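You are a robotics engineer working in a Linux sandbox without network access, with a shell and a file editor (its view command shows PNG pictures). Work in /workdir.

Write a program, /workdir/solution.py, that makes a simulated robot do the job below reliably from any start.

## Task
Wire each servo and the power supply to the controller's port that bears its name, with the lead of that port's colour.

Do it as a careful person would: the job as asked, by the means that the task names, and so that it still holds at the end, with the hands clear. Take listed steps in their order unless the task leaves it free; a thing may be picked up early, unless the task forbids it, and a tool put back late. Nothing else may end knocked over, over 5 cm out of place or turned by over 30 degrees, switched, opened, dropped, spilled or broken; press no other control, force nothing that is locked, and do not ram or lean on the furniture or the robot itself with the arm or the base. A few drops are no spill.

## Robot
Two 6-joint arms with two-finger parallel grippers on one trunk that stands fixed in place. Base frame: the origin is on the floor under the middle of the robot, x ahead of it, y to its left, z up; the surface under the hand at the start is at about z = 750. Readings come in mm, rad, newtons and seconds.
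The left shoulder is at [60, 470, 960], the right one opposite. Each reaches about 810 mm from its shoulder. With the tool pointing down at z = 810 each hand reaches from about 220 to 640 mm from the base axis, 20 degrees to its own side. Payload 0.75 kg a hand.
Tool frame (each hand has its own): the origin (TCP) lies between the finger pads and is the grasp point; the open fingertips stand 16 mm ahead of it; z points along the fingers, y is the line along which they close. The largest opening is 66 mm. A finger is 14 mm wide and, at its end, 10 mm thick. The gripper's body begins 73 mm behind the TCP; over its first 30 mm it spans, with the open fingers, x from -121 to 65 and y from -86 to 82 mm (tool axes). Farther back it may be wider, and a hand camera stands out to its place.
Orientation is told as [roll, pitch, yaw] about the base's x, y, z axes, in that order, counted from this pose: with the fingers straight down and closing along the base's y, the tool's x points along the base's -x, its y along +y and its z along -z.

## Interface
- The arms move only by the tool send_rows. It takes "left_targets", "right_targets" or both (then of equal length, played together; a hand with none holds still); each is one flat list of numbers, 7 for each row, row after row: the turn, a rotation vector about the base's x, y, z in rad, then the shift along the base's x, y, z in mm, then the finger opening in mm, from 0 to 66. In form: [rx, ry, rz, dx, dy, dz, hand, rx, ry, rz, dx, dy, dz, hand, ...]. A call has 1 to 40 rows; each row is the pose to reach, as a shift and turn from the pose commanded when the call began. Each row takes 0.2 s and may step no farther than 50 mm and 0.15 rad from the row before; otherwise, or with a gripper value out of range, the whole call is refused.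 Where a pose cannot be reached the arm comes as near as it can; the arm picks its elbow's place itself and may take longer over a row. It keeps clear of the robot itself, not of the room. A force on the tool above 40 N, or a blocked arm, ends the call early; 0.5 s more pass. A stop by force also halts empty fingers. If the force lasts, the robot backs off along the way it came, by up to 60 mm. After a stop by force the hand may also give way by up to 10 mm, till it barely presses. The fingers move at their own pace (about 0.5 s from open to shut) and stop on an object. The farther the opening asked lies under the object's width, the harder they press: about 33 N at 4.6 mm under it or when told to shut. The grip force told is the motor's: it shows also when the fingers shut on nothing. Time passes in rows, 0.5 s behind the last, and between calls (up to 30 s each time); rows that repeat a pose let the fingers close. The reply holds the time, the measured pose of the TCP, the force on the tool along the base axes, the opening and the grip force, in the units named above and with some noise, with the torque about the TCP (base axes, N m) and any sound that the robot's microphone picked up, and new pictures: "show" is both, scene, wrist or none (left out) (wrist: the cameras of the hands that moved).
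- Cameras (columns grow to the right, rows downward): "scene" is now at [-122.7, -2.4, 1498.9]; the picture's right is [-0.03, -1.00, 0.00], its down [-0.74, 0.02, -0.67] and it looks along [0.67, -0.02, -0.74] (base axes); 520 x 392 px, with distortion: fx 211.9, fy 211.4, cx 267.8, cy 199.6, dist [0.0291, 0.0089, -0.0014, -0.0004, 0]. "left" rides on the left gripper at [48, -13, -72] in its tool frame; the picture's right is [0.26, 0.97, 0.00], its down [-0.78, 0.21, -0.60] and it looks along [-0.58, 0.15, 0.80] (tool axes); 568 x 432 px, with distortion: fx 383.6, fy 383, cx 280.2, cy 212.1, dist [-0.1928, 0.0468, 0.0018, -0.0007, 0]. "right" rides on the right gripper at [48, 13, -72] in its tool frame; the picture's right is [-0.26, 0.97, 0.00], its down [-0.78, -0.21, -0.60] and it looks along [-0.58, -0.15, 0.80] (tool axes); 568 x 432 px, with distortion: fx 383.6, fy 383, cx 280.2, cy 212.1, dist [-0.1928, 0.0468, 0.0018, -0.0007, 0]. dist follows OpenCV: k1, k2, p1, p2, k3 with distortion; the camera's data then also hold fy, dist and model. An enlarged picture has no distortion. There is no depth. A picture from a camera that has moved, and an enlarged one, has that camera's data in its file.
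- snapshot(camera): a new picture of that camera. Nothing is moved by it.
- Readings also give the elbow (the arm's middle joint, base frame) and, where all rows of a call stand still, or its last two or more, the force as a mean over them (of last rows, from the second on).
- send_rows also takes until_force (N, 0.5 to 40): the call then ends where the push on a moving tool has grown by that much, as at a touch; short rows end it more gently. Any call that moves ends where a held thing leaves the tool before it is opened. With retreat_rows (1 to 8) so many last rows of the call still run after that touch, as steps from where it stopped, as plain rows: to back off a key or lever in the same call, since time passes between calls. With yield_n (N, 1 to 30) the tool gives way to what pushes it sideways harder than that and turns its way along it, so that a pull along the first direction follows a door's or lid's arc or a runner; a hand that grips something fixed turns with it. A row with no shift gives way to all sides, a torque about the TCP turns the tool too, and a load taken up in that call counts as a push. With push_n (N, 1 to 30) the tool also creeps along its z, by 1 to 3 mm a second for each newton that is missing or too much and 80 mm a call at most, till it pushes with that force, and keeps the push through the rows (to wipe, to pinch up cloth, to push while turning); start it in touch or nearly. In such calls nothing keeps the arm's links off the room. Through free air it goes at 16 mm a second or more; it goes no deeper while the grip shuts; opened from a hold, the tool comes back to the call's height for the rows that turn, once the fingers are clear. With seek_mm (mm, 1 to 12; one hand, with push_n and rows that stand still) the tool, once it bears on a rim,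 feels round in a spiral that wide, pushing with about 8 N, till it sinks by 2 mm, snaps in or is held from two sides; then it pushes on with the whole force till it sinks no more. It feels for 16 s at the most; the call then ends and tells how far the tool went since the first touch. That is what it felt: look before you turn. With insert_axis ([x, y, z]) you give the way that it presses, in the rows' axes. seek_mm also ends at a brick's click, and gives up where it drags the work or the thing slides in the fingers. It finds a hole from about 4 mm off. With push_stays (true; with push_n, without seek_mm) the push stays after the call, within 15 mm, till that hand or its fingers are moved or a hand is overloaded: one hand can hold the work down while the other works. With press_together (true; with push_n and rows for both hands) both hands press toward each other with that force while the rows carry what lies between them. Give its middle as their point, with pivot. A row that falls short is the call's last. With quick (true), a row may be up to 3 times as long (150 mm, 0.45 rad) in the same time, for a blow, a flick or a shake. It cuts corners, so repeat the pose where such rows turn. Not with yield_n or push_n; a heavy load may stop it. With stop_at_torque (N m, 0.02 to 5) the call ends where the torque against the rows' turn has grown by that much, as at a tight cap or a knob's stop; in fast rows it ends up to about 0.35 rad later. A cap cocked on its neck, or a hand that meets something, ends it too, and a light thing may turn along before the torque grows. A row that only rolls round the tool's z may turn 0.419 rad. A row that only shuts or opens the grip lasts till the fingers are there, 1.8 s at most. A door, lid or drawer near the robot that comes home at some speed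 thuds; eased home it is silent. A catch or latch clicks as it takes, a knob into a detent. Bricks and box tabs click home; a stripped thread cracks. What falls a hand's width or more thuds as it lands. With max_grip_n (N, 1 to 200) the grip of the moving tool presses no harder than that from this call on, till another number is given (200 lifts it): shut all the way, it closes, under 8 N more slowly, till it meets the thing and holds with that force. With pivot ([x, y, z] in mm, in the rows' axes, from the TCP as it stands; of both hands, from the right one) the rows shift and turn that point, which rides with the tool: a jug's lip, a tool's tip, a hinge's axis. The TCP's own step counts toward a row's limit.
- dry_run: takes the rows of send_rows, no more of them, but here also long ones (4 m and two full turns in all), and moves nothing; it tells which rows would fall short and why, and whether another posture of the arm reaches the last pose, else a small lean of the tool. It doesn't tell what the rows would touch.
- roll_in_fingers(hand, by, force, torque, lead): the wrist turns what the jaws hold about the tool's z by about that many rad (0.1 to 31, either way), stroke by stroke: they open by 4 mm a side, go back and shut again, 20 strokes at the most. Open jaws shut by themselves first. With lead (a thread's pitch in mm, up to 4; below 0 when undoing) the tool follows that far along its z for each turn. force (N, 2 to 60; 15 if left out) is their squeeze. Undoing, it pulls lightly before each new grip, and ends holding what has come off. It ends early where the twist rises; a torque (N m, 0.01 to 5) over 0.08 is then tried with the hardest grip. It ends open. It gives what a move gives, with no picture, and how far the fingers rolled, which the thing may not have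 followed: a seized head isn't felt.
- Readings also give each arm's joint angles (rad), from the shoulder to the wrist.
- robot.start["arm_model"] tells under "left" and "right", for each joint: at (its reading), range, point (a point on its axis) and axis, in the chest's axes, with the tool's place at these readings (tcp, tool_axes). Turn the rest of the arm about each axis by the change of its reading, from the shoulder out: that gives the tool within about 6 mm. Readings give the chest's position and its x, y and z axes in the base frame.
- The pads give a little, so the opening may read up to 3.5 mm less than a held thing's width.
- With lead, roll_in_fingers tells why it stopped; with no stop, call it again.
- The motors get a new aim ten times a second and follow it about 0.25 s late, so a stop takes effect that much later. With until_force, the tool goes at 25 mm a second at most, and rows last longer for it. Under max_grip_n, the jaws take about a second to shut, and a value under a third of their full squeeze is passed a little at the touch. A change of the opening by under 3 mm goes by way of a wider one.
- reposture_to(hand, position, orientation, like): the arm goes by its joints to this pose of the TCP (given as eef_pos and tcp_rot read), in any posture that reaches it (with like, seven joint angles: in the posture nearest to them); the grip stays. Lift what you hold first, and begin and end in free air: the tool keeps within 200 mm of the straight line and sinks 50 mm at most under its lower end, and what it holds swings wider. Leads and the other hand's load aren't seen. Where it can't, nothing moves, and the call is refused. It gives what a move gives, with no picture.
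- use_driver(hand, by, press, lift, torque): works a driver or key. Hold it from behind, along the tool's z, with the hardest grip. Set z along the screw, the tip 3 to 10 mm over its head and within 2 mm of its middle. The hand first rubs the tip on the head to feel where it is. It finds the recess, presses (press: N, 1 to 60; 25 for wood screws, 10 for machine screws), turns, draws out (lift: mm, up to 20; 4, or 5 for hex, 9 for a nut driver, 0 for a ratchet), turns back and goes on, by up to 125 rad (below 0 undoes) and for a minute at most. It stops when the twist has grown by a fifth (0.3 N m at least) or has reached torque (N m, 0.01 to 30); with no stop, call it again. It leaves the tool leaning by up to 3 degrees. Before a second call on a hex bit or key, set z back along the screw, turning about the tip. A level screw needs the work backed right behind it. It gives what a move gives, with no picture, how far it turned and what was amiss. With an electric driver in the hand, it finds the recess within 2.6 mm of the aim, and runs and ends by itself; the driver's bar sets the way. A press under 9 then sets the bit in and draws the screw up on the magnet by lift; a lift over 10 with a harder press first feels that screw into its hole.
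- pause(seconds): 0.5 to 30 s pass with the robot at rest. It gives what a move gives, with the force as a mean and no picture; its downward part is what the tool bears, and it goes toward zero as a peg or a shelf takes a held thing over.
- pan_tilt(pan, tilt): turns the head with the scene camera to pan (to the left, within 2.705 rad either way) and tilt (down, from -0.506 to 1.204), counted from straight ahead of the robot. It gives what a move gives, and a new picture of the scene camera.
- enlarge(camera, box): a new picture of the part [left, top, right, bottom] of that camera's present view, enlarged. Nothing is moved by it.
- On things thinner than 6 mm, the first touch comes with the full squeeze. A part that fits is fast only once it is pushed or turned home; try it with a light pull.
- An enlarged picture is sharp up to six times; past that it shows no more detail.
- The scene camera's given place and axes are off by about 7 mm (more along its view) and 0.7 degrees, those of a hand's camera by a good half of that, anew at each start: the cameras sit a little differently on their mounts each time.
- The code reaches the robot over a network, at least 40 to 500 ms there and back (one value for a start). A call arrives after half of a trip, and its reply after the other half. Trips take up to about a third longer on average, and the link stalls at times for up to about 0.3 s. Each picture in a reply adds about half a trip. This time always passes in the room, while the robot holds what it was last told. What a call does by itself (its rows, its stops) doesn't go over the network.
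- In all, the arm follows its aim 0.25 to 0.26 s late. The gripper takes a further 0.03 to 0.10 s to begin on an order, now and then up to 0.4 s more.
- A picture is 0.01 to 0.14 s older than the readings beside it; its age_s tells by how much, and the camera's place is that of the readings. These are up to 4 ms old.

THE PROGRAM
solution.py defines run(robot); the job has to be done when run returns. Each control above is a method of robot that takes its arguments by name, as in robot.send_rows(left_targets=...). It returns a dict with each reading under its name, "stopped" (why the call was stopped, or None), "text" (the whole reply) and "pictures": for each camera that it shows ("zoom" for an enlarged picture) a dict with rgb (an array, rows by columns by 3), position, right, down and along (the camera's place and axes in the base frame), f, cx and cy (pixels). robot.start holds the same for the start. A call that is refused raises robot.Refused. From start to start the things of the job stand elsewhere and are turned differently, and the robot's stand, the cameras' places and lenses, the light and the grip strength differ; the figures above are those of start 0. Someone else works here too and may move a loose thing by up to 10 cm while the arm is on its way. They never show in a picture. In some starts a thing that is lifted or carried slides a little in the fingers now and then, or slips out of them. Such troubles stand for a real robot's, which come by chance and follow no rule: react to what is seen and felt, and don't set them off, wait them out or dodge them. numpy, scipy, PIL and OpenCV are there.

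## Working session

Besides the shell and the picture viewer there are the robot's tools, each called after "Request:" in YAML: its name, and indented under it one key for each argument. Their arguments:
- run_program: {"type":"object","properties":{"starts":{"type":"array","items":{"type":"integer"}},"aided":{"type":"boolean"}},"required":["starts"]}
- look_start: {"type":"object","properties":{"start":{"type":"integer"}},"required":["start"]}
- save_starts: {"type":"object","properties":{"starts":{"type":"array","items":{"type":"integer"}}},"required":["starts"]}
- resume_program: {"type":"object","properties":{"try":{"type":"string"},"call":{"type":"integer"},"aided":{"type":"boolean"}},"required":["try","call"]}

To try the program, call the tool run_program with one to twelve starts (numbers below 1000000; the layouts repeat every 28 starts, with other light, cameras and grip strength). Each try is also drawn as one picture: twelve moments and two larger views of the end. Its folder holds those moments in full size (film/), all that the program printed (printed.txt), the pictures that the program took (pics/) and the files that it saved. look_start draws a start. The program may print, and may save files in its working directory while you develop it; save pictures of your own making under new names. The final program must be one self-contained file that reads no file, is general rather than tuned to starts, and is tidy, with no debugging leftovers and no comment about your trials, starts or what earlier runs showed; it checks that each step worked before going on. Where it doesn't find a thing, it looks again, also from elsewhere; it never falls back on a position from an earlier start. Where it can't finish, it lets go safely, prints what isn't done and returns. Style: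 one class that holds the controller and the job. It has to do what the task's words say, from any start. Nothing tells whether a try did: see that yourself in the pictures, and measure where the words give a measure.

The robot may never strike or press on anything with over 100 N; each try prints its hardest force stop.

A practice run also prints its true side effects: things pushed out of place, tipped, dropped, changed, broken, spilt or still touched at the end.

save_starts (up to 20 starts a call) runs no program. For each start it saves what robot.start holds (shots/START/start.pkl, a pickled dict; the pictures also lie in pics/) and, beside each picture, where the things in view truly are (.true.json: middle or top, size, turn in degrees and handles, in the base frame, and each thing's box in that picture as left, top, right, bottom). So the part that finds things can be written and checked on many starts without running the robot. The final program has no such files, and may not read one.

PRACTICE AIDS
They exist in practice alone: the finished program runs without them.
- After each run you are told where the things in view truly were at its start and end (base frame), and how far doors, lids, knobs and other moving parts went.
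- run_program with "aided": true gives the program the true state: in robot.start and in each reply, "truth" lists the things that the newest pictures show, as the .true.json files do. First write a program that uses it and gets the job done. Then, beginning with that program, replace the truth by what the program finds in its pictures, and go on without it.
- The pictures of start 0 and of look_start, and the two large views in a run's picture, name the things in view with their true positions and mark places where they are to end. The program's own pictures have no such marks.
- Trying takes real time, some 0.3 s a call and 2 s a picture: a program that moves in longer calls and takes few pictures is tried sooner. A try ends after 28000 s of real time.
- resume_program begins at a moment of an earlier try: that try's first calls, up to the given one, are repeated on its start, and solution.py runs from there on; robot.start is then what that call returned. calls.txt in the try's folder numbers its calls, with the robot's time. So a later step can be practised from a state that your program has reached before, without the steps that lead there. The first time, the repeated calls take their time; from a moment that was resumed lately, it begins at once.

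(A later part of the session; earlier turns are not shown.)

View /workdir/runs/034_start7401/film.png

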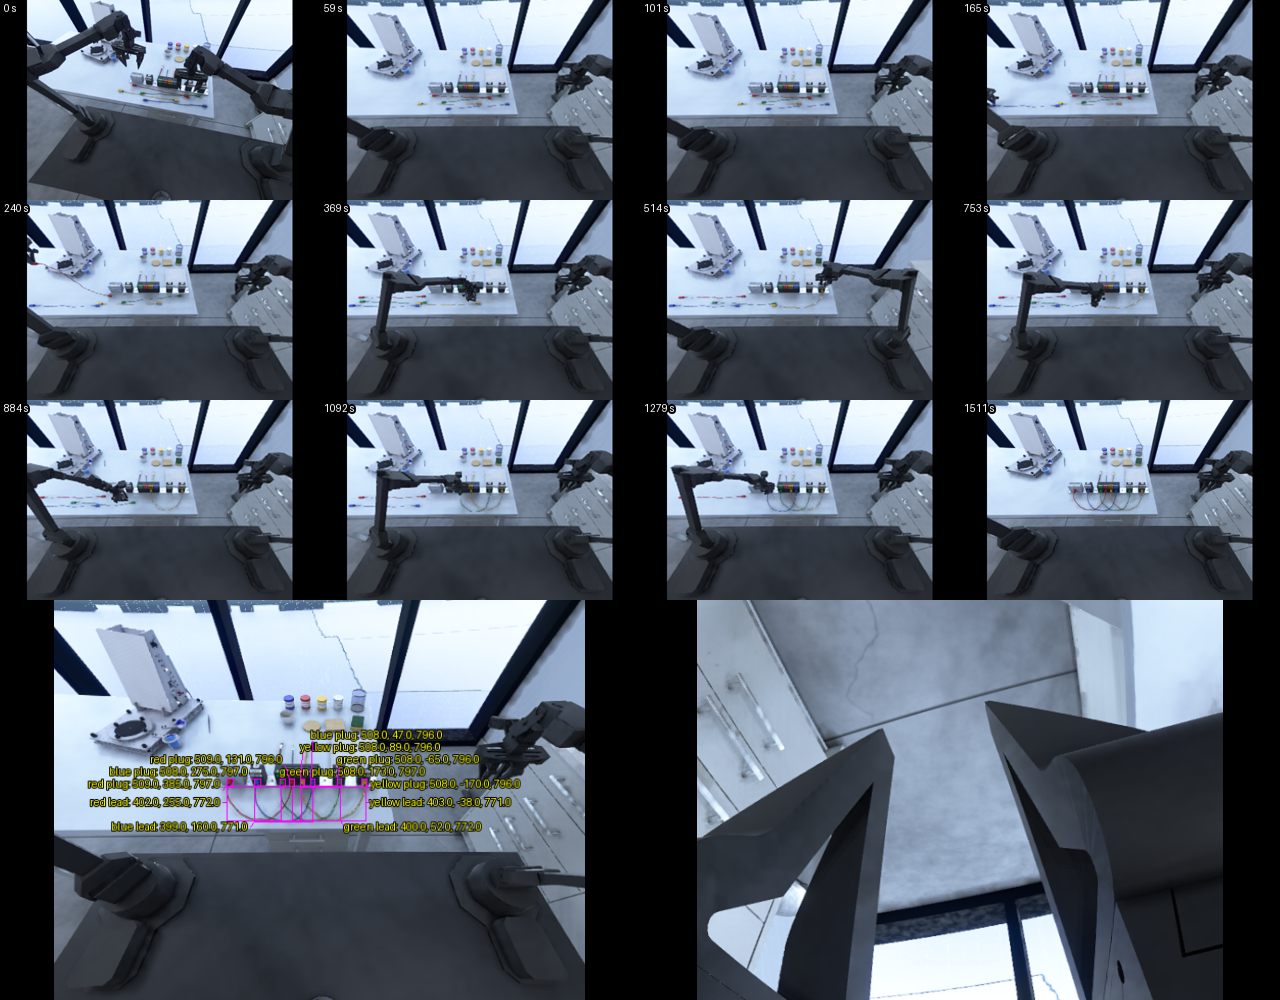

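```bash
cd /workdir; sed -n 820,1230p solution.py
```

```text
    ways = np.concatenate([directions * length for length in (35, 55, 80, 110, 150)])
    tail, lengths = (plug[:3, 3] - piece[:3, 3]) * (1, 1, 0), np.linalg.norm(ways, axis=1)
    spots = piece[:3, 3] + ways + unit(tail - ways) * np.linalg.norm(tail)
    raised = points[points[:, 2] > piece[2, 3] + 7, :2] - piece[:2, 3]
    nearest = np.clip(ways[:, :2] @ raised.T / lengths[:, None] ** 2, 0, 1)[..., None] * ways[:, None, :2]
    in_the_way = (np.linalg.norm(nearest - raised, axis=-1) < 20).sum(1) / 2
    idle = np.maximum(0, 30 - np.linalg.norm(spots - plug[:3, 3], axis=1)) / 8
    return ways, exposure(spots, points) + brink(piece[0, 3] + ways[:, 0]) + in_the_way + lengths / 150 + idle


# Routes: places that a held plug passes between two others.

def turned_to(place, bearing, position):
    return pose(turn((bearing - heading(place)) * Z) @ place[:3, :3], position)


def direct_route(start, end):
    """Back from the rail, then turning on the first third of the way."""
    first = shifted(start, (min(0, -75 - start[0, 3]), 0, end[2, 3] - start[2, 3]))
    last = shifted(end, (start[1, 3] - end[1, 3]) * 2 / 3 * Y)
    return [first, turned_to(first, (heading(first) + heading(last)) / 2, (first[:3, 3] + last[:3, 3]) / 2), last]


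def towing_route(start, end, lane):
    """Nose first along the lane in which the lead lay, turning last, so that the lead keeps off its neighbours."""
    way, x = end[1, 3] - start[1, 3], np.clip(lane[0, 3], TABLE_FRONT + 40, -60)
    return [turned_to(start, heading(lane), (x, start[1, 3] + np.sign(way) * gone, TOW_Z))
            for gone in np.linspace(15, abs(way) - 95, int(abs(way) / 60))]


def hoisting_route(start, end, roll):
    """Toward the left at a height where the lead's other plug trails on its nose, so that it neither swings nor
    catches on other cables, then down. The hand leans back where it is high, to reach there. A lead that has
    been laid out already is first gathered up."""
    def place(position, lean, bearing=np.pi / 2):
        return rolled(pose(turn(-np.radians(lean) * Y) @ turn(bearing * Z), position), roll)

    x, y, goal = np.clip(start[0, 3], TABLE_FRONT + 65, -80), start[1, 3], end[:3, 3]
    up = [place((x, y - 15, SAFE_Z), 10, heading(start) / 3 + np.pi / 3)]
    if y > goal[1] - 100:
        y = goal[1] - PAY_OUT - 40
        up.append(place((-80, y - 120, HOIST_Z + 70), 38))
    along = [place((goal[0], top, HOIST_Z), 38) for top in np.arange(y - 120, max(y - 100, goal[1] - PAY_OUT - 40), 40)]
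    down = [place(goal + (0, -share * PAY_OUT, (HOIST_Z - goal[2]) * np.sin(share * np.pi / 2)), 30 * share ** 2)
            for share in (1, 0.75, 0.5, 0.3, 0.12) if goal[1] - share * PAY_OUT > y - 100]
    return up + along + down


class Wiring:
    """Controls the robot and does the job. A step that does not work raises a RuntimeError."""

    def __init__(self, robot):
        self.robot, self.reply, self.troubles = robot, robot.start, (RuntimeError, ValueError, robot.Refused)
        self.scene, self.rail, self.head = make_view(robot.start["pictures"]["scene"]), np.eye(4), np.eye(4)
        self.sockets, self.loose, self.order, self.tried, self.crossings = [], [], [], [], {}
        self.eye, self.shadows, self.leads, self.berths, self.arms = None, {}, {}, {}, {}
        for hand, side in HANDS.items():
            camera = inverse(self.reading(hand)) @ make_view(robot.start["pictures"][hand]).pose
            shoulder = np.add(robot.start["arm_model"][hand]["point"][1], robot.start["chest position"])
            self.arms[hand] = Record(shoulder=shoulder, mount=pose(camera[:3, :3], CAMERA_MOUNT * (1, side, 1)),
                                     lessons=[], opening=66.0, held=None)

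    # Where the hands are.

    def reading(self, hand):
        rotation = Rotation.from_euler("xyz", self.reply[hand + "_tcp_rot"]).as_matrix() @ TOOL_DOWN
        return inverse(self.rail) @ pose(rotation, self.reply[hand + "_eef_pos"])

    def width(self, hand):
        return self.reply[hand + "_grip_width"]

    def force(self, hand):
        return self.reply[hand + "_wrist_force"] @ self.rail[:3, :3]

    def shoulder(self, hand):
        return carry(inverse(self.rail), self.arms[hand].shoulder)

    def error(self, hand, reading):
        return expected_error(posture_of(self.shoulder(hand), reading), self.arms[hand].lessons)

    def tool(self, hand):
        """The tool's true pose, as far as it is known."""
        return nudged(self.reading(hand), self.error(hand, self.reading(hand))[0])

    def way_to(self, hand, target):
        """The twist of the readings that brings the tool to a true pose."""
        reading = target
        for _ in range(2):
            reading = nudged(target, -self.error(hand, reading)[0])
        return twist_between(self.reading(hand), reading)

    def as_read(self, hand, tool):
        """Roughly what a hand reads at a true pose."""
        lessons = self.arms[hand].lessons
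        return nudged(tool, -lessons[0].error) if lessons else tool

    def strain(self, hand, *tools):
        return max(strain(self.shoulder(hand), self.as_read(hand, tool)) for tool in tools)

    # Moving.

    def rows(self, hand, twists):
        rows = np.array(twists) @ np.kron(np.eye(2), self.rail[:3, :3].T)
        return {hand + "_targets": np.c_[rows, np.full(len(rows), self.arms[hand].opening)].ravel().tolist()}

    def can_pass(self, hand, tools):
        """Whether the robot's own check lets a hand pass through two poses; it is asked when the other hand rests."""
        if any(self.reading(other)[2, 3] < SAFE_Z + 60 for other in HANDS if other != hand):
            return True
        now = self.tool(hand)
        first, last = (np.arctan2(-tool[0, 1], tool[1, 1]) for tool in (now, tools[0]))
        approach = [pose(turn(yaw * Z) @ TOOL_DOWN, (*place[:2], max(place[2], SAFE_Z)))
                    for yaw, place in ((first, now[:3, 3]), ((first + last) / 2, (now[:3, 3] + tools[0][:3, 3]) / 2))]
        text = self.robot.dry_run(**self.rows(hand, [self.way_to(hand, tool) for tool in approach + tools]))["text"]
        return not set("34") & set(text.partition("fall short: row")[2].partition("(")[0])

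    def send(self, hand, twists, **options):
        arm = self.arms[hand]
        self.reply = self.robot.send_rows(**self.rows(hand, twists), **options)
        if arm.held and self.width(hand) < 9:
            arm.held = None
            raise RuntimeError("a plug slipped out of the fingers")

    def shift(self, hand, twist):
        distance = np.linalg.norm(twist[3:])
        count = int(max(np.linalg.norm(twist[:3]) / 0.082, distance / 27, 2 * distance ** (1 / 3))) + 1
        self.send(hand, easing(count) * twist)

    def go(self, hand, target, within=8.0):
        """Go straight to a pose, then make up for what the soft joints fall short, without pressing on anything."""
        self.shift(hand, self.way_to(hand, target))
        made_up = np.zeros(6)
        for _ in range(6):
            miss, force = self.way_to(hand, target), self.force(hand)
            if force[2] > TOUCH_FORCE and -6 < miss[5] < 0:
                miss[5] = max(0, force[2] - TOUCH_FORCE - 3) / 2
            made_up += miss
            blocked = force @ miss[3:] < -2 * TOUCH_FORCE * np.linalg.norm(miss[3:])
            if blocked or not exceeds(miss, within + 1, within) or exceeds(made_up, 12, 32 + within):
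                break
            self.shift(hand, miss)
        miss = self.way_to(hand, target)
        if exceeds(miss, within + 4, within + 5):
            raise RuntimeError("the hand did not get where it was sent")

    def follow(self, hand, path):
        """Pass through poses without stopping at each."""
        while path:
            path = path_through([self.tool(hand)] + path)
            self.send(hand, [self.way_to(hand, tool) for tool in path[:MOST_ROWS]])
            if self.reply["stopped"]:
                raise RuntimeError("the hand was stopped on its way")
            path = path[MOST_ROWS:]

    def run_up(self, hand, target, way, within):
        """Reach a pose by the same run-up again and again, so that the joints' friction is the same each time."""
        back = np.r_[0, 0, 0, -way]
        for gain in (1, 1, 0.7, 0.5, 0.5, 0.5, 0.5, 0.5):
            miss = gain * self.way_to(hand, target)
            self.send(hand, np.r_[easing(4) * (miss + back), miss + (1 - easing(10)) * back])
            miss = self.way_to(hand, target)
            miss[3:] -= 0.5 * (miss[3:] @ unit(way)) * unit(way)
            blocked = self.force(hand) @ unit(way) < -2 * TOUCH_FORCE
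            if blocked or not exceeds(miss, within + 0.5, within) or exceeds(miss, 12, 20):
                break
        if exceeds(miss, within + 3, within + 3):
            raise RuntimeError("the hand did not get where it was sent")

    def grip(self, hand, opening):
        self.arms[hand].opening = opening
        self.send(hand, np.zeros((3, 6)))

    def rise(self, hand):
        if self.tool(hand)[2, 3] < SAFE_Z - 15:
            self.shift(hand, np.r_[0, 0, 0, -10, 0, SAFE_Z - self.tool(hand)[2, 3]])

    def rest(self, hand):
        """Take a hand out of the head's sight, and turn its wrist back if that has flipped over."""
        self.rise(hand)
        self.shift(hand, twist_between(self.reading(hand), inverse(self.rail) @ pose(TOOL_DOWN, RESTS[hand])))
        if self.reply[hand + "_joint angles"][5] < 0:
            self.reply = self.robot.reposture_to(hand=hand, position=list(RESTS[hand]), orientation=[0, 0, 0],
                                                 like=self.robot.start[hand + "_joint angles"])

    # Looking with the head.

    def zoom(self, low, high):
        """An enlarged view from the head of a box in the rail's frame."""
        to_rail = inverse(self.rail) @ self.head
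        pixels = project(changed(self.scene, pose=to_rail @ self.scene.pose), box_corners(low, high))
        size = np.array(self.scene.rgb.shape[1::-1])
        half = size * min(0.5, (np.ptp(pixels, axis=0) / size).max() / 2)
        middle = np.clip((pixels.min(0) + pixels.max(0)) / 2, half, size - half)
        box = np.r_[middle - half, middle + half].round().astype(int).tolist()
        view = make_view(self.robot.enlarge(camera="scene", box=box)["pictures"]["zoom"])
        return changed(view, pose=to_rail @ view.pose)

    def find_rail(self):
        """Find the rail, the ports, and the device that bears each port's name."""
        for side in (0, 1, -1):
            self.reply = self.robot.pan_tilt(pan=0.35 * side, tilt=0.92)
            self.scene, self.rail = make_view(self.reply["pictures"]["scene"]), np.eye(4)
            overview = self.zoom((350, 200 * side - 300, TABLE_Z), (650, 200 * side + 300, TABLE_Z + TOP_Z))
            rail, ports = find_controller([overview])
            if rail is None:
                continue
            self.rail = rail
            views = [self.zoom((-20, y - 150, 0), (40, y + 150, TOP_Z)) for y in (0, -260, 260)]
            found = fit(views[:1], rail_outline(ports), np.eye(4), spread((0.7, 0.7, 3), 8), 3.5)
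            devices = find_devices([changed(view, pose=inverse(found.pose) @ view.pose) for view in views], ports)
            if found.share > 0.6 and devices:
                seen = rail @ fit(views, rail_outline(ports + devices), found.pose, spread(0.5, 3), 1.5).pose
                self.rail = pose(turn(heading(seen) * Z), (*seen[:2, 3], TABLE_Z))
                self.head, self.sockets = self.rail @ inverse(seen), ports + devices
                return
        raise RuntimeError("the controller and the named devices were not found")

    def survey(self):
        """See which sockets are taken, where the loose plugs are and how the leads lie."""
        views = [self.zoom((-250, y - 170, 0), (15, y + 170, 55)) for y in range(-250, 900, 270)]
        for socket in self.sockets:
            socket.short = shortfall(best_view(views, socket_pose(socket)[:3, 3]), socket)
            socket.taken = socket.short is not None
        self.list_loose(views)
        if len(self.loose) < sum(not socket.taken for socket in self.sockets):
            views += [self.zoom((-330, y - 190, 0), (70, y + 190, 0)) for y in (-400, 0, 440)]
            self.list_loose(views)
        self.eye, self.shadows, self.crossings = views[0].pose[:3, 3], find_leads(views), find_crossings(views)
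        self.raise_leads()
        self.list_hidden()

    def list_loose(self, views):
        self.loose = []
        for plug in find_plugs(views, HUES, TABLE_XS, TABLE_YS):
            mates = self.plugs_of(plug.colour)
            if len(mates) < len(self.sockets_of(plug.colour, taken=False)) and self.is_loose(plug, mates):
                found = track_plug(plug.view, plug.colour, plug.pose, spread((3, 3, 6), (3, 3, 1)), (0, 90))
                if found.share > (0.9 if on_its_side(found.pose) else 0.6):
                    plug.pose = found.pose
                self.loose.append(make_plug(plug.colour, plug.pose))

    def is_loose(self, plug, mates):
        """Whether a patch of colour is a loose plug, and not a port's label, a plug in a socket or its own mate."""
        eye, place = plug.view.pose[:3, 3], plug.pose[:3, 3]
        x, y, _ = eye + (place - eye) * (SOCKET_Z - eye[2]) / (place[2] - eye[2])
        seated = [np.hypot(x - SEATED_X, y - socket.y) for socket in self.sockets_of(plug.colour, taken=True)]
        others = seated + [np.linalg.norm(mate.pose[:3, 3] - place) for mate in mates]
        return (plug.score > 2.0 and all(22 < distance < CABLE_LENGTH + 90 for distance in others)
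                and not (place[0] > 25 and abs(y) < 2.2 * PORT_PITCH))

    def list_hidden(self):
        """Take a plug that is not seen to be where its cable goes out of sight."""
        for colour in HUES:
            ends = [plug.pose for plug in self.plugs_of(colour)]
            ends += [socket_pose(socket) for socket in self.sockets_of(colour, taken=True)]
            if len(ends) == 1 and (pieces := cable_pieces(ends[0], self.leads[colour], int(CABLE_LENGTH / 10))):
                place = pieces[-1] @ pose(turn(np.pi * Z), (-BODY[0] - SLEEVE, 0, 0))
                self.loose.append(make_plug(colour, place, seen=False))

    def hangs_over(self, colour):
        """Whether a lead is seen beyond the left part of the table's front edge."""
        views = [self.zoom((-250, y - 170, 0), (15, y + 170, 55)) for y in (290, 560, 830)]
        beyond = grid(TABLE_FRONT - np.arange(2.0, 70), TABLE_YS[TABLE_YS > 120])
        return colour_masks(mosaic(views, beyond))[colour].sum() > 25

    def raise_leads(self, second=None):
        self.leads = {colour: raise_lead(self.eye, flat, colour, self.sockets, second)
                      for colour, flat in self.shadows.items()}

    def plugs_of(self, colour):
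        """The loose plugs of a lead, from right to left."""
        return sorted((plug for plug in self.loose if plug.colour == colour), key=lambda plug: plug.pose[1, 3])

    def sockets_of(self, colour, taken):
        """The taken or the free sockets of a lead, from right to left."""
        return sorted((socket for socket in self.sockets if socket.colour == colour and socket.taken == taken),
                      key=lambda socket: socket.y)

    # Looking with the hands.

    def look(self, hand):
        self.reply = self.robot.pause(seconds=0.5)
        view = make_view(self.robot.snapshot(camera=hand)["pictures"][hand])
        view.tool, view.opening = self.tool(hand), self.width(hand)
        view.pose = view.tool @ self.arms[hand].mount
        view.fingers = [carry(view.tool, solid) for solid in finger_solids(view.opening + 1, 0.8)]
        return view

    def learn(self, hand, view, sockets, solids=()):
        """Measure the hand's true pose against the labels and sockets in a view."""
        reading, tcp = self.reading(hand), view.tool[:3, 3]
        sigma = np.clip(1.3 * self.error(hand, reading)[1], spread(0.5, 1.5), spread(3, (12, 12, 6)))
        outline_of = rail_outline(sockets, [*view.fingers, *solids], tcp)
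        found = track(view, outline_of, pose(None, tcp), sigma, 2.5, tries=3)
        true = inverse(found.pose @ pose(None, -tcp)) @ view.tool
        good = found.count > 15 and found.share > 0.6 and np.abs(twist_between(view.tool, true) / sigma).max() < 4
        if good:
            doubt = np.linalg.inv(found.information + np.diag(spread(20, 50) ** -2.0))
            lesson = changed(posture_of(self.shoulder(hand), reading), error=twist_between(reading, true),
                             noise=4 * doubt + np.diag(spread(0.1, 0.25) ** 2))
            self.arms[hand].lessons.append(lesson)
        return good

    def calibrate(self, hand):
        """Find where the hand's camera sits from the fingers' outline, and the arm's error from the rail."""
        arm, side = self.arms[hand], HANDS[hand]
        stands = [pose(TOOL_DOWN, (-105, side * y, SAFE_Z - 20)) for y in np.arange(100, 440, 20)]
        for stand in [stand for stand in stands if self.strain(hand, stand) < 0.3][::3]:
            self.go(hand, stand)
            views = []
            for opening in (36, 66):
                self.grip(hand, opening)
                views.append(changed(self.look(hand), pose=arm.mount))
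            guess = search(views[0], finger_outline(views[0].opening), np.eye(4), spread(0.3, 4), 2.0)
            found = fit(views, lambda view, _: finger_outline(view.opening), np.eye(4), spread(0.3, 4), 1.5, guess)
            if found.share > 0.6:
                arm.mount = inverse(found.pose) @ arm.mount
                if self.sight(hand, stand[1, 3] - side * 60, 0):
                    for y, yaw in ((130, -60), (240, 0), (200, 60)):
                        self.sight(hand, side * y, side * yaw)
                    return
        raise RuntimeError(f"the {hand} hand's camera could not be calibrated")

    def sight(self, hand, y, yaw):
        """Look at the rail from about this place and yaw, to learn the arm's error there."""
        place = pose(turn(np.radians(yaw) * Z), (-70 - abs(yaw) / 3, y, SAFE_Z - 28))
        stands = [Record(tool=shifted(place, offset * Y) @ gripping(pitch), cost=abs(offset) / 100 - pitch / 15)
                  for offset, pitch in product(range(-160, 161, 20), (24, 17, 10))]
        self.go(hand, min(stands, key=lambda stand: stand.cost + 5 * max(0.5, self.strain(hand, stand.tool))).tool)
        return self.learn(hand, self.look(hand), self.sockets)

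    def see_plug(self, view, plug, rolls):
        """Correct a plug's pose from a hand's view; false if no such plug is near its place."""
        xs, ys = (np.arange(middle - 45, middle + 45) for middle in plug.pose[:2, 3])
        best = Record(share=0.62)
        for guess in [plug.pose] + [other.pose for other in find_plugs([view], [plug.colour], xs, ys)[:1]]:
            found = track_plug(view, plug.colour, guess, spread(7, 4), rolls, view.fingers)
            if found.share > best.share:
                best, plug.pose, plug.seen = found, found.pose, True
            if best.share > 0.8:
                break
        return best.share > 0.62

    def see_held(self, hand):
        """Measure how the plug sits in the fingers."""
        held, view = self.arms[hand].held, self.look(hand)
        own, fingers = changed(view, pose=self.arms[hand].mount), finger_solids(view.opening + 1, 0.8)
        square, slid, share = squared(held.pose, view.opening), spread((2, 9, 2), (5, 0.08, 5)), 0.6
        for guess, sigma, rolls in ((square, spread((1.5, 3, 1.5), (1.5, 0.08, 1.5)), (0,)), (square, slid, (0,)),
                                    (nudged(square, np.r_[-0.3 * Y, 0, 0, 0]), slid, (0,)),
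                                    (held.pose, spread(8, (4, 0.4, 4)), (0, 30, -30))):
            found = track_plug(own, held.colour, guess, sigma, rolls, fingers)
            if found.share > share + 0.08:
                held.pose, share = found.pose, found.share
            if share > 0.8:
                break
        return view

    # Handling a plug.

    def hover(self, step):
        """Bring the hand to where it can come straight down for a step."""
        hand, hover = step.hand, drawn_back(tool_for(step.place, step.grip), HOVER)
        if exceeds(twist_between(self.tool(hand), hover), 12, 14):
            self.rise(hand)
            self.arms[hand].opening = step.grip.opening
            self.go(hand, shifted(hover, (SAFE_Z - hover[2, 3]) * Z), 20)
        self.arms[hand].opening = step.grip.opening
        self.go(hand, hover, 4)

    def pick(self, step):
        """Come down on a plug, looking at it on the way, and shut the fingers on it."""
        hand, plug, tool = step.hand, step.plug, tool_for(step.place, step.grip)
        self.run_up(hand, drawn_back(tool, 15), 22 * tool[:3, 2], 1.5)
        before = plug.pose
        if self.see_plug(self.look(hand), plug, (0,)):
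            correction = twist_between(upright(before, 0), upright(plug.pose, 0))
            if exceeds(correction, 15, 8):
                raise RuntimeError(f"the {plug.colour} plug has moved")
            tool = tool_for(nudged(step.place, correction), step.grip)
        self.go(hand, tool, 1.0)
        seat = inverse(self.tool(hand)) @ plug.pose
        self.grip(hand, 0)
        if not 9.5 < self.width(hand) < 17.5:
            raise RuntimeError(f"the fingers did not shut squarely on the {plug.colour} plug")
        self.arms[hand].held = changed(plug, pose=squared(seat, self.width(hand)), origin=plug.pose)

    def lift(self, hand):
        """Lift the held plug backward, out from under any cable and away from the rail."""
        self.go(hand, drawn_back(self.tool(hand), 30))
        self.see_held(hand)

    def route(self, held, start, end):
        if held.hoist:
            return hoisting_route(start, end, held_roll(held.pose))
        if (end[1, 3] - start[1, 3]) * held.origin[1, 0] > 100:
            return towing_route(start, end, held.origin)
        return direct_route(start, end)

    def carry_over(self, hand, tool, height):
        """Take the held plug to a height over a pose of the tool. On the way the hand tilts as the arm needs it,
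        about the point where a hoisted lead's cable hangs down."""
        held, start = self.arms[hand].held, self.tool(hand)
        end = shifted(tool, (height - (tool @ held.pose)[2, 3]) * Z)
        places, options = self.route(held, start @ held.pose, end @ held.pose), []
        pivot = pose(None, carry(held.pose, -OVERHANG * held.hoist * X))
        for rank, tilt in enumerate(np.radians((0, 11, 22, -11, 33))):
            stations = [place @ inverse(held.pose) @ pivot @ pose(turn(tilt * Y)) @ inverse(pivot) for place in places]
            kept = [station for station in stations if self.strain(hand, station) < 0.9]
            path = path_through([start] + kept + [end])
            efforts = np.maximum(0, np.array([self.strain(hand, passed) for passed in path]) - 0.5)
```

```bash
cd /workdir; sed -n 1230,1641p solution.py
```

```text
            efforts = np.maximum(0, np.array([self.strain(hand, passed) for passed in path]) - 0.5)
            options.append(Record(path=path, cost=efforts @ efforts + 0.25 * (len(stations) - len(kept)) + 0.05 * rank))
        self.follow(hand, min(options, key=lambda option: option.cost).path)
        self.go(hand, end, 6)

    def holding_at(self, hand, socket, short):
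        """The tool's pose that puts the held plug so far short of being home."""
        held = self.arms[hand].held.pose
        home = rolled(socket_pose(socket), fitting_roll(held, socket)) @ inverse(held)
        room = clearance(home, 16, obstacles(emptied(self.sockets, socket)))
        if abs(home[2, 1]) > 0.35 or room < 0.5 or self.strain(hand, home) > 1.25:
            raise RuntimeError(f"the {socket.colour} plug sits badly in the fingers")
        return shifted(home, -short * X)

    def check_aim(self, hand, socket):
        """Measure both the plug in the fingers and the hand before the socket; false if the socket is not seen."""
        view = self.see_held(hand)
        plug = carry(view.tool @ self.arms[hand].held.pose, box_corners(-BODY - 1, BODY + (NOSE + 1, 1, 1)))
        near = [other for other in self.sockets if abs(other.y - socket.y) < 3.5 * PORT_PITCH]
        return self.learn(hand, view, near, [plug])

    def insert(self, hand, socket):
        self.carry_over(hand, self.holding_at(hand, socket, 52), CARRY_Z)
        sighted = self.check_aim(hand, socket)
        for seek in (4, 4, 6):
            self.go(hand, self.holding_at(hand, socket, 34), 3)
            for short, within in ((22, 2.5), (15, 1.5)):
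                self.run_up(hand, self.holding_at(hand, socket, short), 20 * X, within)
                sighted |= self.check_aim(hand, socket)
            if sighted:
                self.run_up(hand, shifted(self.holding_at(hand, socket, 11), (0, 0.4 * HANDS[hand], 0.5)), 22 * X, 0.7)
                if self.push_home(hand, 2, push_n=15, seek_mm=seek):
                    return
                self.shift(hand, np.r_[0, 0, 0, -26, 0, 0])
                self.see_held(hand)
        raise RuntimeError(f"the {socket.colour} plug did not go in")

    def push_home(self, hand, rows, **options):
        """Push the held plug in; it is home if it snapped or has gone all the way, and stays under a light pull."""
        held, inward = self.arms[hand].held, self.rail[:3, 0].tolist()
        self.send(hand, np.zeros((rows, 6)), insert_axis=inward, **options)
        snapped = "snap" in self.reply["text"]
        if not snapped:
            self.send(hand, np.zeros((5, 6)), yield_n=2)
        self.shift(hand, np.r_[0, 0, 0, -3, 0, 0])
        sounds = self.reply["text"]
        self.see_held(hand)
        miss = twist_between(self.tool(hand) @ held.pose, socket_pose(held.socket))[3:]
        if "pop" in sounds or (np.linalg.norm(miss) > 2 and not snapped):
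            return False
        self.send(hand, np.zeros((5, 6)), insert_axis=inward, push_n=6)
        return True

    def let_go(self, hand):
        """Open the fingers and draw them back, wider if they rub on what they held."""
        arm, start = self.arms[hand], self.tool(hand)
        arm.held, opening = None, max(30, arm.opening, self.width(hand) + 14 * (arm.opening == 0))
        for wider in (0, 8):
            self.grip(hand, min(66, opening + wider))
            self.shift(hand, self.way_to(hand, drawn_back(start, 22)))
            if np.linalg.norm(self.force(hand)) < 2 * TOUCH_FORCE:
                break
            self.shift(hand, self.way_to(hand, drawn_back(start, 4)))
        self.shift(hand, self.way_to(hand, drawn_back(start, 50)))

    def lay_down(self, hand):
        """Lay the held plug flat on an open part of the table; one that is on its side is turned over."""
        held = self.arms[hand].held
        spot = self.resting_place(hand, self.tool(hand) @ held.pose)
        if not spot:
            raise RuntimeError(f"there is no place to lay the {held.colour} plug")
        tool = tool_for(spot.place, spot.grip)
        self.carry_over(hand, tool, 24 if held.hoist else CARRY_Z)
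        for _ in range(2):
            if not (held.hoist and self.hangs_over(held.colour)):
                break
            tool = shifted(tool, 12 * X)
            self.carry_over(hand, tool, 24)
        self.go(hand, shifted(tool, 15 * Z), 4)
        self.go(hand, tool, 2.0)
        if held.berth is not None:
            held.berth[1, 3] = spot.place[1, 3]
        if abs(tool[2, 1]) > 0.4:
            aside = -np.sign(tool[2, 1]) * unit(tool[:3, 1] * (1, 1, 0))
            self.arms[hand].opening, self.arms[hand].held = 22, None
            self.shift(hand, np.r_[0, 0, 0, 24 * aside + 3 * Z])
        self.let_go(hand)

    # The steps of the job.

    def connect(self, step):
        self.pick(step)
        self.lift(step.hand)
        self.insert(step.hand, step.plug.socket)
        self.let_go(step.hand)

    def reseat(self, step):
        """Push home again a plug that has been drawn partly out."""
        self.pick(step)
        self.push_home(step.hand, 10, push_n=10)
        self.let_go(step.hand)

    def move_plug(self, step):
        self.pick(step)
        self.lift(step.hand)
        self.lay_down(step.hand)

    def drag_cable(self, step):
        """Draw a plug that cannot be gripped into the open by its cable."""
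        hand, tool = step.hand, tool_for(step.place, step.grip)
        self.run_up(hand, drawn_back(tool, 14), 22 * tool[:3, 2], 1.5)
        self.go(hand, tool, 1.5)
        self.grip(hand, 0)
        if self.reply["stopped"]:
            self.grip(hand, 0)
        if not 0.8 < self.width(hand) < 4.5:
            raise RuntimeError(f"the fingers did not shut on the {step.plug.colour} cable alone")
        self.go(hand, drawn_back(tool, 10), 5)
        self.go(hand, shifted(tool, step.way + 9 * Z), 6)
        self.go(hand, shifted(tool, step.way + 3 * Z), 3)
        self.let_go(hand)

    # Planning.

    def in_the_way(self, plug, own_cable=True):
        """The points of the leads, less a plug itself and, if so asked, the low part of its own cable."""
        own = self.leads[plug.colour]
        own = own[(np.linalg.norm(own[:, :2] - plug.pose[:2, 3], axis=1) > (36 if own_cable else 190))
                  | (own[:, 2] > plug.pose[2, 3] + 22)]
        top = list(product(np.linspace(-13, 13, 7), np.linspace(-6, 6, 4), [BODY[2] - CABLE_THICKNESS / 2]))
        tops = [carry(upright(other.pose), top) for other in self.loose if other.seen and other.colour != plug.colour]
        return np.vstack([own] + tops + [self.leads[colour] for colour in HUES if colour != plug.colour])

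    def cheapest(self, steps, points, sockets):
        """The step that costs least once reach, room, crowding and earlier failures are counted."""
        steps, checked, boxes, refusals = sorted(steps, key=lambda step: -step.cost), [], obstacles(sockets), 0
        while (steps or checked) and refusals < 12:
            checked.sort(key=lambda step: -step.cost)
            if checked and (not steps or checked[-1].cost <= steps[-1].cost):
                step = checked.pop()
                tool = tool_for(step.place, step.grip)
                if self.can_pass(step.hand, [drawn_back(tool, 110), shifted(tool, (-3, 0, -3))]):
                    return step
                refusals += 1
                checked = [other for other in checked if other.hand != step.hand
                           or exceeds(twist_between(tool, tool_for(other.place, other.grip)), 4, 6)]
                continue
            step = steps.pop()
            tool = tool_for(step.place, step.grip)
            effort = self.strain(step.hand, tool, drawn_back(tool, HOVER))
            room = clearance(tool, step.grip.opening, boxes) if effort < 1 else 0
            if room > 3 and (overhang := self.overhang(tool, step.grip.opening)) < 15:
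                step.cost += effort + max(0, 8 - room) / 6 + max(0, overhang + 10) / 8
                step.cost += crowding(tool, step.grip, points) + self.repetition(step)
                checked.append(step)
        return None

    def repetition(self, step):
        """The cost of trying again what was tried at the same place, more so with the same grip."""
        return sum(1.0 + 2.0 * (old.grip is step.grip) for old in self.tried
                   if old.action == step.action and np.linalg.norm(old.place[:3, 3] - step.place[:3, 3]) < 15)

    def overhang(self, tool, opening):
        """How far the low parts of the hand reach toward the robot's own base."""
        points = carry(self.rail @ tool, hand_points(round(opening)))
        return BASE_FRONT - points[points[:, 2] < BASE_TOP, 0].min(initial=1000)

    def insertions(self, socket, sockets):
        """The hands and grips with which a plug can be put into a socket, each with its cost."""
        boxes, costs = obstacles(sockets), {}
        for hand, grip in product(HANDS, grips(PLUG_PITCHES)):
            key = hand, grip.settled.tobytes()
            if key not in costs:
                home = socket_pose(socket) @ grip.settled
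                effort, room = self.strain(hand, home), clearance(home, 28, boxes)
                costs[key] = effort + max(0, 6 - room) / 6 if effort < 1 and room > 3 else None
            if costs[key] is not None:
                yield hand, grip, costs[key] + grip.cost

    def remoteness(self, held, lie, spots, insertions):
        """How far a plug that lies at each spot is from its berth, or from the reach of a hand that can connect it."""
        if held.berth is not None:
            return np.abs(spots - held.berth[:3, 3]) @ (1 / 4, 1 / 40, 0) + 10 * abs(heading(lie) - heading(held.berth))
        costs = [cost + 2 * stretch(self.shoulder(hand) - spots, self.as_read(hand, upright(lie) @ grip.pose)).clip(0)
                 for hand, grip, cost in insertions if grip.cost < 0.8]
        return np.min(costs or 0, axis=0) + max(0, abs(heading(lie)) - 1)

    def bowing(self, plug, place, spots, length):
        """The risk that a loose lead bows out over the table's edge when a point of it, so far along it from the
        plug's mate, is taken from a place to each of the spots."""
        ends = [other.pose[:3, 3] for other in self.plugs_of(plug.colour)]
        if len(ends) < 2:
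            return 0
        chord = max(ends, key=lambda end: np.linalg.norm(end - plug.pose[:3, 3])) - place[:3, 3]
        mate = place[:3, 3] + unit(chord) * min(length, np.linalg.norm(chord))
        slack = np.maximum(0, length - np.linalg.norm(spots - mate, axis=1))
        return brink((spots[:, 0] + mate[0]) / 2 - 0.6 * np.sqrt(length * slack) + 40)

    def tension(self, held, lie, spots):
        """The risk, for a plug that lies at each spot, that its cable bulges over the table's edge or is drawn taut."""
        mate = next(socket for socket in self.sockets if socket.colour == held.colour and socket is not held.socket)
        bulge = 80 * max(0, np.pi / 2 - np.sign(held.socket.y - mate.y) * heading(lie))
        if not mate.taken:
            return brink(spots[:, 0] - bulge)
        chords = np.linalg.norm(spots - (-60, mate.y, 0), axis=1) - 0.8 * CABLE_LENGTH
        return brink(spots[:, 0] - bulge + 0.35 * np.minimum(0, chords)) + np.maximum(0, chords) / 10

    def resting_place(self, hand, plug):
        """Where and how to lay a held plug down: in its berth if it has one, else where it can be connected from."""
        held = self.arms[hand].held
        taken = make_plug(held.colour, held.origin)
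        points = self.in_the_way(taken, own_cable=False)
        spots = grid(np.arange(-175.0, -50, 10), np.arange(TABLE_RIGHT + 60, BERTHS[-1][1] + 1, 15)).reshape(-1, 3)
        exposed = exposure(spots, points)
        costs = exposed + np.linalg.norm(spots - plug[:3, 3], axis=1) / 200
        costs += self.bowing(taken, plug, spots, LEAD_LENGTH - 20)
        grip, roll = Record(pose=inverse(held.pose), floor=0.5, opening=18), held_roll(held.pose)
        leans = [0.0] if held.socket.round else [flat - roll for flat in (-np.pi, 0, np.pi) if abs(flat - roll) < 1.9]
        turns = sum(old.plug.colour == held.colour for old in self.tried)
        steps, insertions, nearest = [], list(self.insertions(held.socket, self.sockets)), KDTree(spots)
        for lean, bearing in product(leans, np.radians(np.arange(-105, 106, 15))):
            lie = rolled(pose(turn(bearing * Z), (BODY[1] + 0.5) * Z), roll + np.clip(lean, -MOST_LEAN, MOST_LEAN))
            swing = abs(bearing - heading(plug))
            extra = swing / 2 + swing ** 2 / 2 + 1.5 * (len(leans) > 1 and (lean > 0) == turns % 2)
            extra += exposed[nearest.query(spots - 45 * lie[:3, 0])[1]] / 2 + self.tension(held, lie, spots)
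            steps += [Record(action=None, hand=hand, grip=grip, place=shifted(lie, spot), cost=cost)
                      for spot, cost in zip(spots, costs + extra + self.remoteness(held, lie, spots, insertions))]
        return self.cheapest(steps, points, self.sockets)

    def drag_for(self, plug, cost):
        """The best piece of a plug's cable to pinch, and the way to draw it."""
        points, steps = self.in_the_way(plug, own_cable=False), []
        pieces = cable_pieces(plug.pose, self.leads[plug.colour], 20)
        for k, piece in enumerate(piece for piece in pieces if piece[0, 3] > TABLE_FRONT and piece[1, 3] > TABLE_RIGHT):
            ways, costs = pulls(plug.pose, piece, points)
            costs += self.bowing(plug, piece, piece[:3, 3] + ways, CABLE_LENGTH - 10 * k)
            for socket in self.sockets_of(plug.colour, taken=True):
                needed = np.linalg.norm(piece[:3, 3] + ways - (-60, socket.y, 0), axis=1) + 10 * k
                costs += np.maximum(0, needed - 0.8 * CABLE_LENGTH) / 10
            steps += [Record(action=self.drag_cable, hand=hand, grip=grip, place=piece, ways=ways, costs=costs,
                             cost=cost + grip.cost + abs(k - 1) / 8 + costs.min())
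                      for hand, grip in product(HANDS, pinches())]
        if not (step := self.cheapest(steps, points, self.sockets)):
            return None
        ends = [changed(step, action=None, place=shifted(step.place, way + 9 * Z), cost=cost, way=way)
                for way, cost in zip(step.ways, step.costs)]
        end = self.cheapest(ends, points, self.sockets)
        return end and changed(step, way=end.way, cost=step.cost + (end.cost - step.costs.min()) / 2)

    def unfitness(self, plug, hand, grip):
        """How badly a hand and a grip serve to take a plug to its berth, or else toward its socket."""
        goal = socket_pose(plug.socket) if plug.berth is None else plug.berth
        swing = abs(heading(upright(plug.pose, 0) @ grip.pose @ inverse(grip.settled)) - heading(goal))
        effort = self.strain(hand, goal @ grip.settled)
        return min(1, effort / 2) + 3 * (effort > 1) * (0.55 - grip.settled[0, 2]) + 3 * (swing > 2.4)

    def taking(self, plug, action, ways):
        """The best step that takes hold of a plug; each of the ways is a hand, a grip and their cost."""
        tilt = np.linalg.norm(twist_between(upright(plug.pose, 0), upright(plug.pose))[:3])
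        places = [(upright(plug.pose, share), 5 * tilt * (1 - share)) for share in ((1, 0.5, 0) if tilt else (0,))]
        steps = [Record(action=action, hand=hand, grip=grip, place=place, cost=cost + extra)
                 for (hand, grip, cost), (place, extra) in product(ways, places)]
        return self.cheapest(steps, self.in_the_way(plug), emptied(self.sockets, plug.socket))

    def step_for(self, plug):
        """Connect a plug that has no berth if it can be gripped well; else move it, or else drag it by its cable."""
        steps = []
        if plug.berth is None and plug.seen and (plug.socket.round or not on_its_side(plug.pose)):
            ways = self.insertions(plug.socket, emptied(self.sockets, plug.socket))
            steps.append(self.taking(plug, self.reseat if plug.socket.taken else self.connect, ways))
        detour = 3 + sum(old.plug.socket is plug.socket and old.plug.berth is None and old.action != self.connect
                         for old in self.tried)
        if not plug.socket.taken and all(not step or step.cost > detour for step in steps):
            ways = [(hand, grip, detour + grip.cost + self.unfitness(plug, hand, grip))
                    for hand, grip in product(HANDS, grips(MOVE_PITCHES))]
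            if move := plug.seen and self.taking(plug, self.move_plug, ways):
                steps.append(move)
                detour += min(2, self.unfitness(plug, move.hand, move.grip))
            if all(not step or step.cost > detour + 1.8 for step in steps):
                steps.append(self.drag_for(plug, detour + 0.8))
        best = min(filter(None, steps), key=lambda step: step.cost, default=None)
        if best:
            best.plug, best.failed = plug, False
        return best

    def make_plan(self):
        """Wire the leads from right to left, but begin with one that lies low; the others first wait on the left."""
        starts = {socket.colour: socket.y for socket in sorted(self.sockets, key=lambda socket: -socket.y)}
        self.order = sorted(starts, key=starts.get)
        self.order[:2] = sorted(self.order[:2], key=lambda colour: sum(upper == colour for upper, _ in self.crossings))
        self.berths = {colour: pointing_left(*berth) for colour, berth in zip(self.order[1:], BERTHS)}

    def must_give_way(self, colour, sockets):
        """Whether a lead that has to wait lies in the way of one that goes into these sockets."""
        plugs, berth = self.plugs_of(colour), self.berths.get(colour)
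        if berth is None or len(plugs) < 2 or sum(old.plug.berth is berth for old in self.tried) >= 5:
            return False
        return plugs[0].pose[1, 3] < (berth[1, 3] - LEAD_LENGTH - 100 if len(sockets) == 2 else sockets[0].y + 80)

    def left_plug(self, colour, berth, hoist):
        socket = self.sockets_of(colour, taken=False)[1]
        return changed(self.plugs_of(colour)[1], socket=socket, berth=berth, hoist=hoist)

    def untwisting(self, upper, lower):
        """The left plug of a lead that is twisted round another, to be laid on the far side of that one."""
        (x, y), beside = self.plugs_of(upper)[1].pose[:2, 3], self.plugs_of(lower)[1].pose[0, 3]
        return self.left_plug(upper, pointing_left(beside + 65 * np.sign(beside - x), y), False)

    def clearing(self, colours):
        """Groups of plugs by which to take leads out of the way: the upper leads first, twisted ones once undone."""
        twisted = [pair for pair, turns in self.crossings.items() if turns > 2 and set(pair) & set(colours)
                   and all(len(self.plugs_of(colour)) == 2 for colour in pair)
                   and sum(old.plug.berth is not None and not old.plug.hoist for old in self.tried) < 4]
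        covered = {lower for upper, lower in self.crossings if upper in colours}.union(*twisted)
        yield [self.left_plug(colour, self.berths[colour], True) for colour in colours if colour not in covered]
        yield [self.untwisting(*pair) for pair in twisted]
        yield [self.left_plug(colour, self.berths[colour], True) for colour in colours if colour in covered]

    def agenda(self):
        """Groups of plugs to see to, the most urgent first: those that have come loose, then for lead after lead
        the later leads that are in its way, its right plug and its left plug."""
        yield [changed(make_plug(socket.colour, socket_pose(socket, socket.short)), socket=socket)
               for socket in self.sockets if socket.taken and socket.short > (2.5 if self.loose else 1.0)
               and sum(old.action == self.reseat and old.plug.socket is socket for old in self.tried) < 3]
        failures = [old.plug.colour for old in self.tried if old.failed]
        order = sorted(filter(self.plugs_of, self.order), key=lambda colour: failures.count(colour) // 6)
        for rank, colour in enumerate(order):
            sockets = self.sockets_of(colour, taken=False)
            yield from self.clearing([other for other in order[rank + 1:] if self.must_give_way(other, sockets)])
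            for plug, socket in zip(self.plugs_of(colour), sockets):
                yield [changed(plug, socket=socket)]

    def next_step(self):
        for plugs in self.agenda():
            if step := min(filter(None, map(self.step_for, plugs)), key=lambda step: step.cost, default=None):
                return step
        return None

    # The job.

    def take_step(self, step):
        """Look at the place of a step from close by, plan it again with what is seen there, and do it."""
        self.tried.append(step)
        self.hover(step)
        for _ in range(3):
            view = self.look(step.hand)
            self.raise_leads(view)
            if not self.see_plug(view, step.plug, ROLLS) and step.action != self.drag_cable:
                raise RuntimeError(f"the {step.plug.colour} plug is not where it was")
            self.tried.pop()
            better = self.step_for(step.plug)
            self.tried.append(better or step)
            if not better:
                raise RuntimeError(f"the {step.plug.colour} plug cannot be reached")
            change = twist_between(*(tool_for(either.place, either.grip) for either in (step, better)))
            if better.hand != step.hand:
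                self.rest(step.hand)
            settled, step = better.hand == step.hand and not exceeds(change, 20, 20), better
            self.hover(step)
            if settled:
                break
        step.action(step)

    def recover(self, hand):
        """Put down what a hand holds, and get it clear."""
        try:
            if self.force(hand)[2] > 2 * TOUCH_FORCE:
                self.shift(hand, np.r_[0, 0, 0, 0, 0, 15])
            if self.arms[hand].held and not self.arms[hand].held.socket.taken:
                tool = self.tool(hand)
                self.go(hand, shifted(tool, (min(0, -60 - tool[0, 3]), 0, 0)), 12)
                self.lay_down(hand)
                return
        except self.troubles as trouble:
            print(trouble)
        self.let_go(hand)

    def work(self):
        for hand in HANDS:
            self.rest(hand)
        self.find_rail()
        for hand in HANDS:
            self.calibrate(hand)
            self.rest(hand)
        self.survey()
        self.make_plan()
        while len(self.tried) < MOST_STEPS and (step := self.next_step()):
            try:
                self.take_step(step)
            except self.troubles as trouble:
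                print(f"{trouble}; looking again")
                self.tried[-1].failed = True
                self.recover(self.tried[-1].hand)
            self.rest(self.tried[-1].hand)
            self.survey()

    def run(self):
        try:
            self.work()
        except self.troubles as trouble:
            print(trouble)
            for hand in HANDS:
                self.rest(hand)
        undone = [f"the {socket.colour} lead at its {'port' if socket.port else 'device'}"
                  for socket in self.sockets if not socket.taken or socket.short > 2.5]
        if not self.sockets:
            undone = ["all of the wiring"]
        print("Not done: " + ", ".join(undone) if undone else "All leads are plugged in.")


def run(robot):
    Wiring(robot).run()
```

```bash
cd /workdir; wc -l runs/034_start7401/calls.txt; sed -n 1,12p runs/034_start7401/calls.txt | cut -c1-260; cat tools/build.py; sed -n 1,40p tools/sum.py; ls runs/034_start7401/pics | wc -l; df -h /workdir | tail -1
```

```text
754 runs/034_start7401/calls.txt
1 5.0 s send_rows
2 9.0 s send_rows
3 10.4 s pan_tilt
4 10.9 s enlarge
5 13.1 s enlarge
6 13.5 s enlarge
7 14.0 s enlarge
8 20.2 s send_rows
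9 21.8 s send_rows
10 23.1 s pause
11 23.5 s snapshot
12 25.2 s send_rows
"""build.py [final]: concatenates dev/p*.py into solution.py; 'final' strips the lines marked '# dev'."""
import glob,sys,re
final=len(sys.argv)>1
out=[]
for f in sorted(glob.glob('/workdir/dev/p[0-9]*.py')):
    for line in open(f).read().splitlines():
        if line.endswith('# dev') and (final or re.match(r'from (p\d|devlog)',line)): continue
        out.append(line)
s='\n'.join(out)+'\n'
s=re.sub(r'\n{4,}','\n\n\n',s)
if not final: s=s.replace('\nHANDS =',"\nimport sys; sys.path.insert(0,'/workdir/dev')\nfrom devlog import log, show, show_cloud, Recorder, notes, K, angles\nHANDS =",1)
open('/workdir/solution.py','w').write(s); compile(s,'s','exec'); print(len(s.splitlines()),'lines')
"""sum.py run...: one line per step."""
import sys,glob,re
for run in sys.argv[1:]:
  for d in sorted(glob.glob(f'/workdir/runs/{run}*/')):
    try: L=open(d+'out.txt').read().splitlines()
    except OSError: continue
    print('==',d.split('/')[-2],' '.join(open(d+'printed.txt').read().strip().split('\n')[-2:])[-300:])
    cur=''
    for l in L:
        n=l[:l.find(']')+1]
        if 'STEP' in l:
            if cur: print(cur)
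            m=re.match(r'(\[\d+\]) STEP (\w+) (\w+) (\w+) \[(.*?)\] -> (\S+) (\(.*?\)) (\S+) *(\[.*\])?',l)
            p=[round(float(x)) for x in m[5].split()]
            cur=f"{m[1]} {m[2][:4]} {m[3][0].upper()} {m[4][0]}{p[0]},{p[1]}>{float(m[6]):.0f} {m[7].replace(' ','').replace(',False','').replace('True','hi')} {float(m[8]):.1f}{m[9] or ''}"
        elif '] DO ' in l:
            m=re.match(r'(\[\d+\]) DO (\w+) (\w+) (\w+) \[(.*?)\] -> (\S+) (\(.*?\)) (\S+) *(\[.*\])?',l)
            new=f"{m[2][:4]} {m[3][0].upper()}"; par=m[7].replace(' ','').replace(',False','').replace('True','hi')
            if new not in cur or par not in cur: cur+=f" => {new} {par} {float(m[8]):.1f}{m[9] or ''}"
        elif 'lay down' in l: cur+=' lay'+re.sub(r' +',' ',l[l.index('at [')+3:l.index(' tool')])
        elif 'plug hidden' in l: cur+=' HIDDEN '+l.split()[3]
        elif 'TROUBLE' in l: cur+=f" {n}!!{l.split('TROUBLE')[1]}"
        elif 'closed' in l and not 14<float(l.split()[2])<15.8: cur+=' w='+l.split()[2]
        elif 'pinched' in l: cur+=' w='+l.split()[2]
        elif 'NOTE' in l:
            if 'first touch' in l: cur+=' snap' if 'snap' in l else f' {n}NOSNAP'
            t=re.sub(r'the \w+ tool went since the first touch: \[.*?\]|heard: snap|stopped in row 2 \(\w+ hand\): it sank and bears again, or is held from two sides;|\[[^\]]*\]$|\|','',l.split('NOTE:')[1]).strip()
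            if t: cur+=f' {n}<{t[:70]}>'
        elif ' learn ' in l and l.endswith('False'): cur+=f' {n}nolearn'
        elif 'fingers' in l and float(l.split()[-1])<.75: cur+=f' {n}fingers{l.split()[-1]}'
    print(cur)
410
/dev/vda        252G   18G   64G  22% /
```

```bash
cd /workdir; python3 tools/build.py; diff -rq dev dev_v6
```

```text
1688 lines
```

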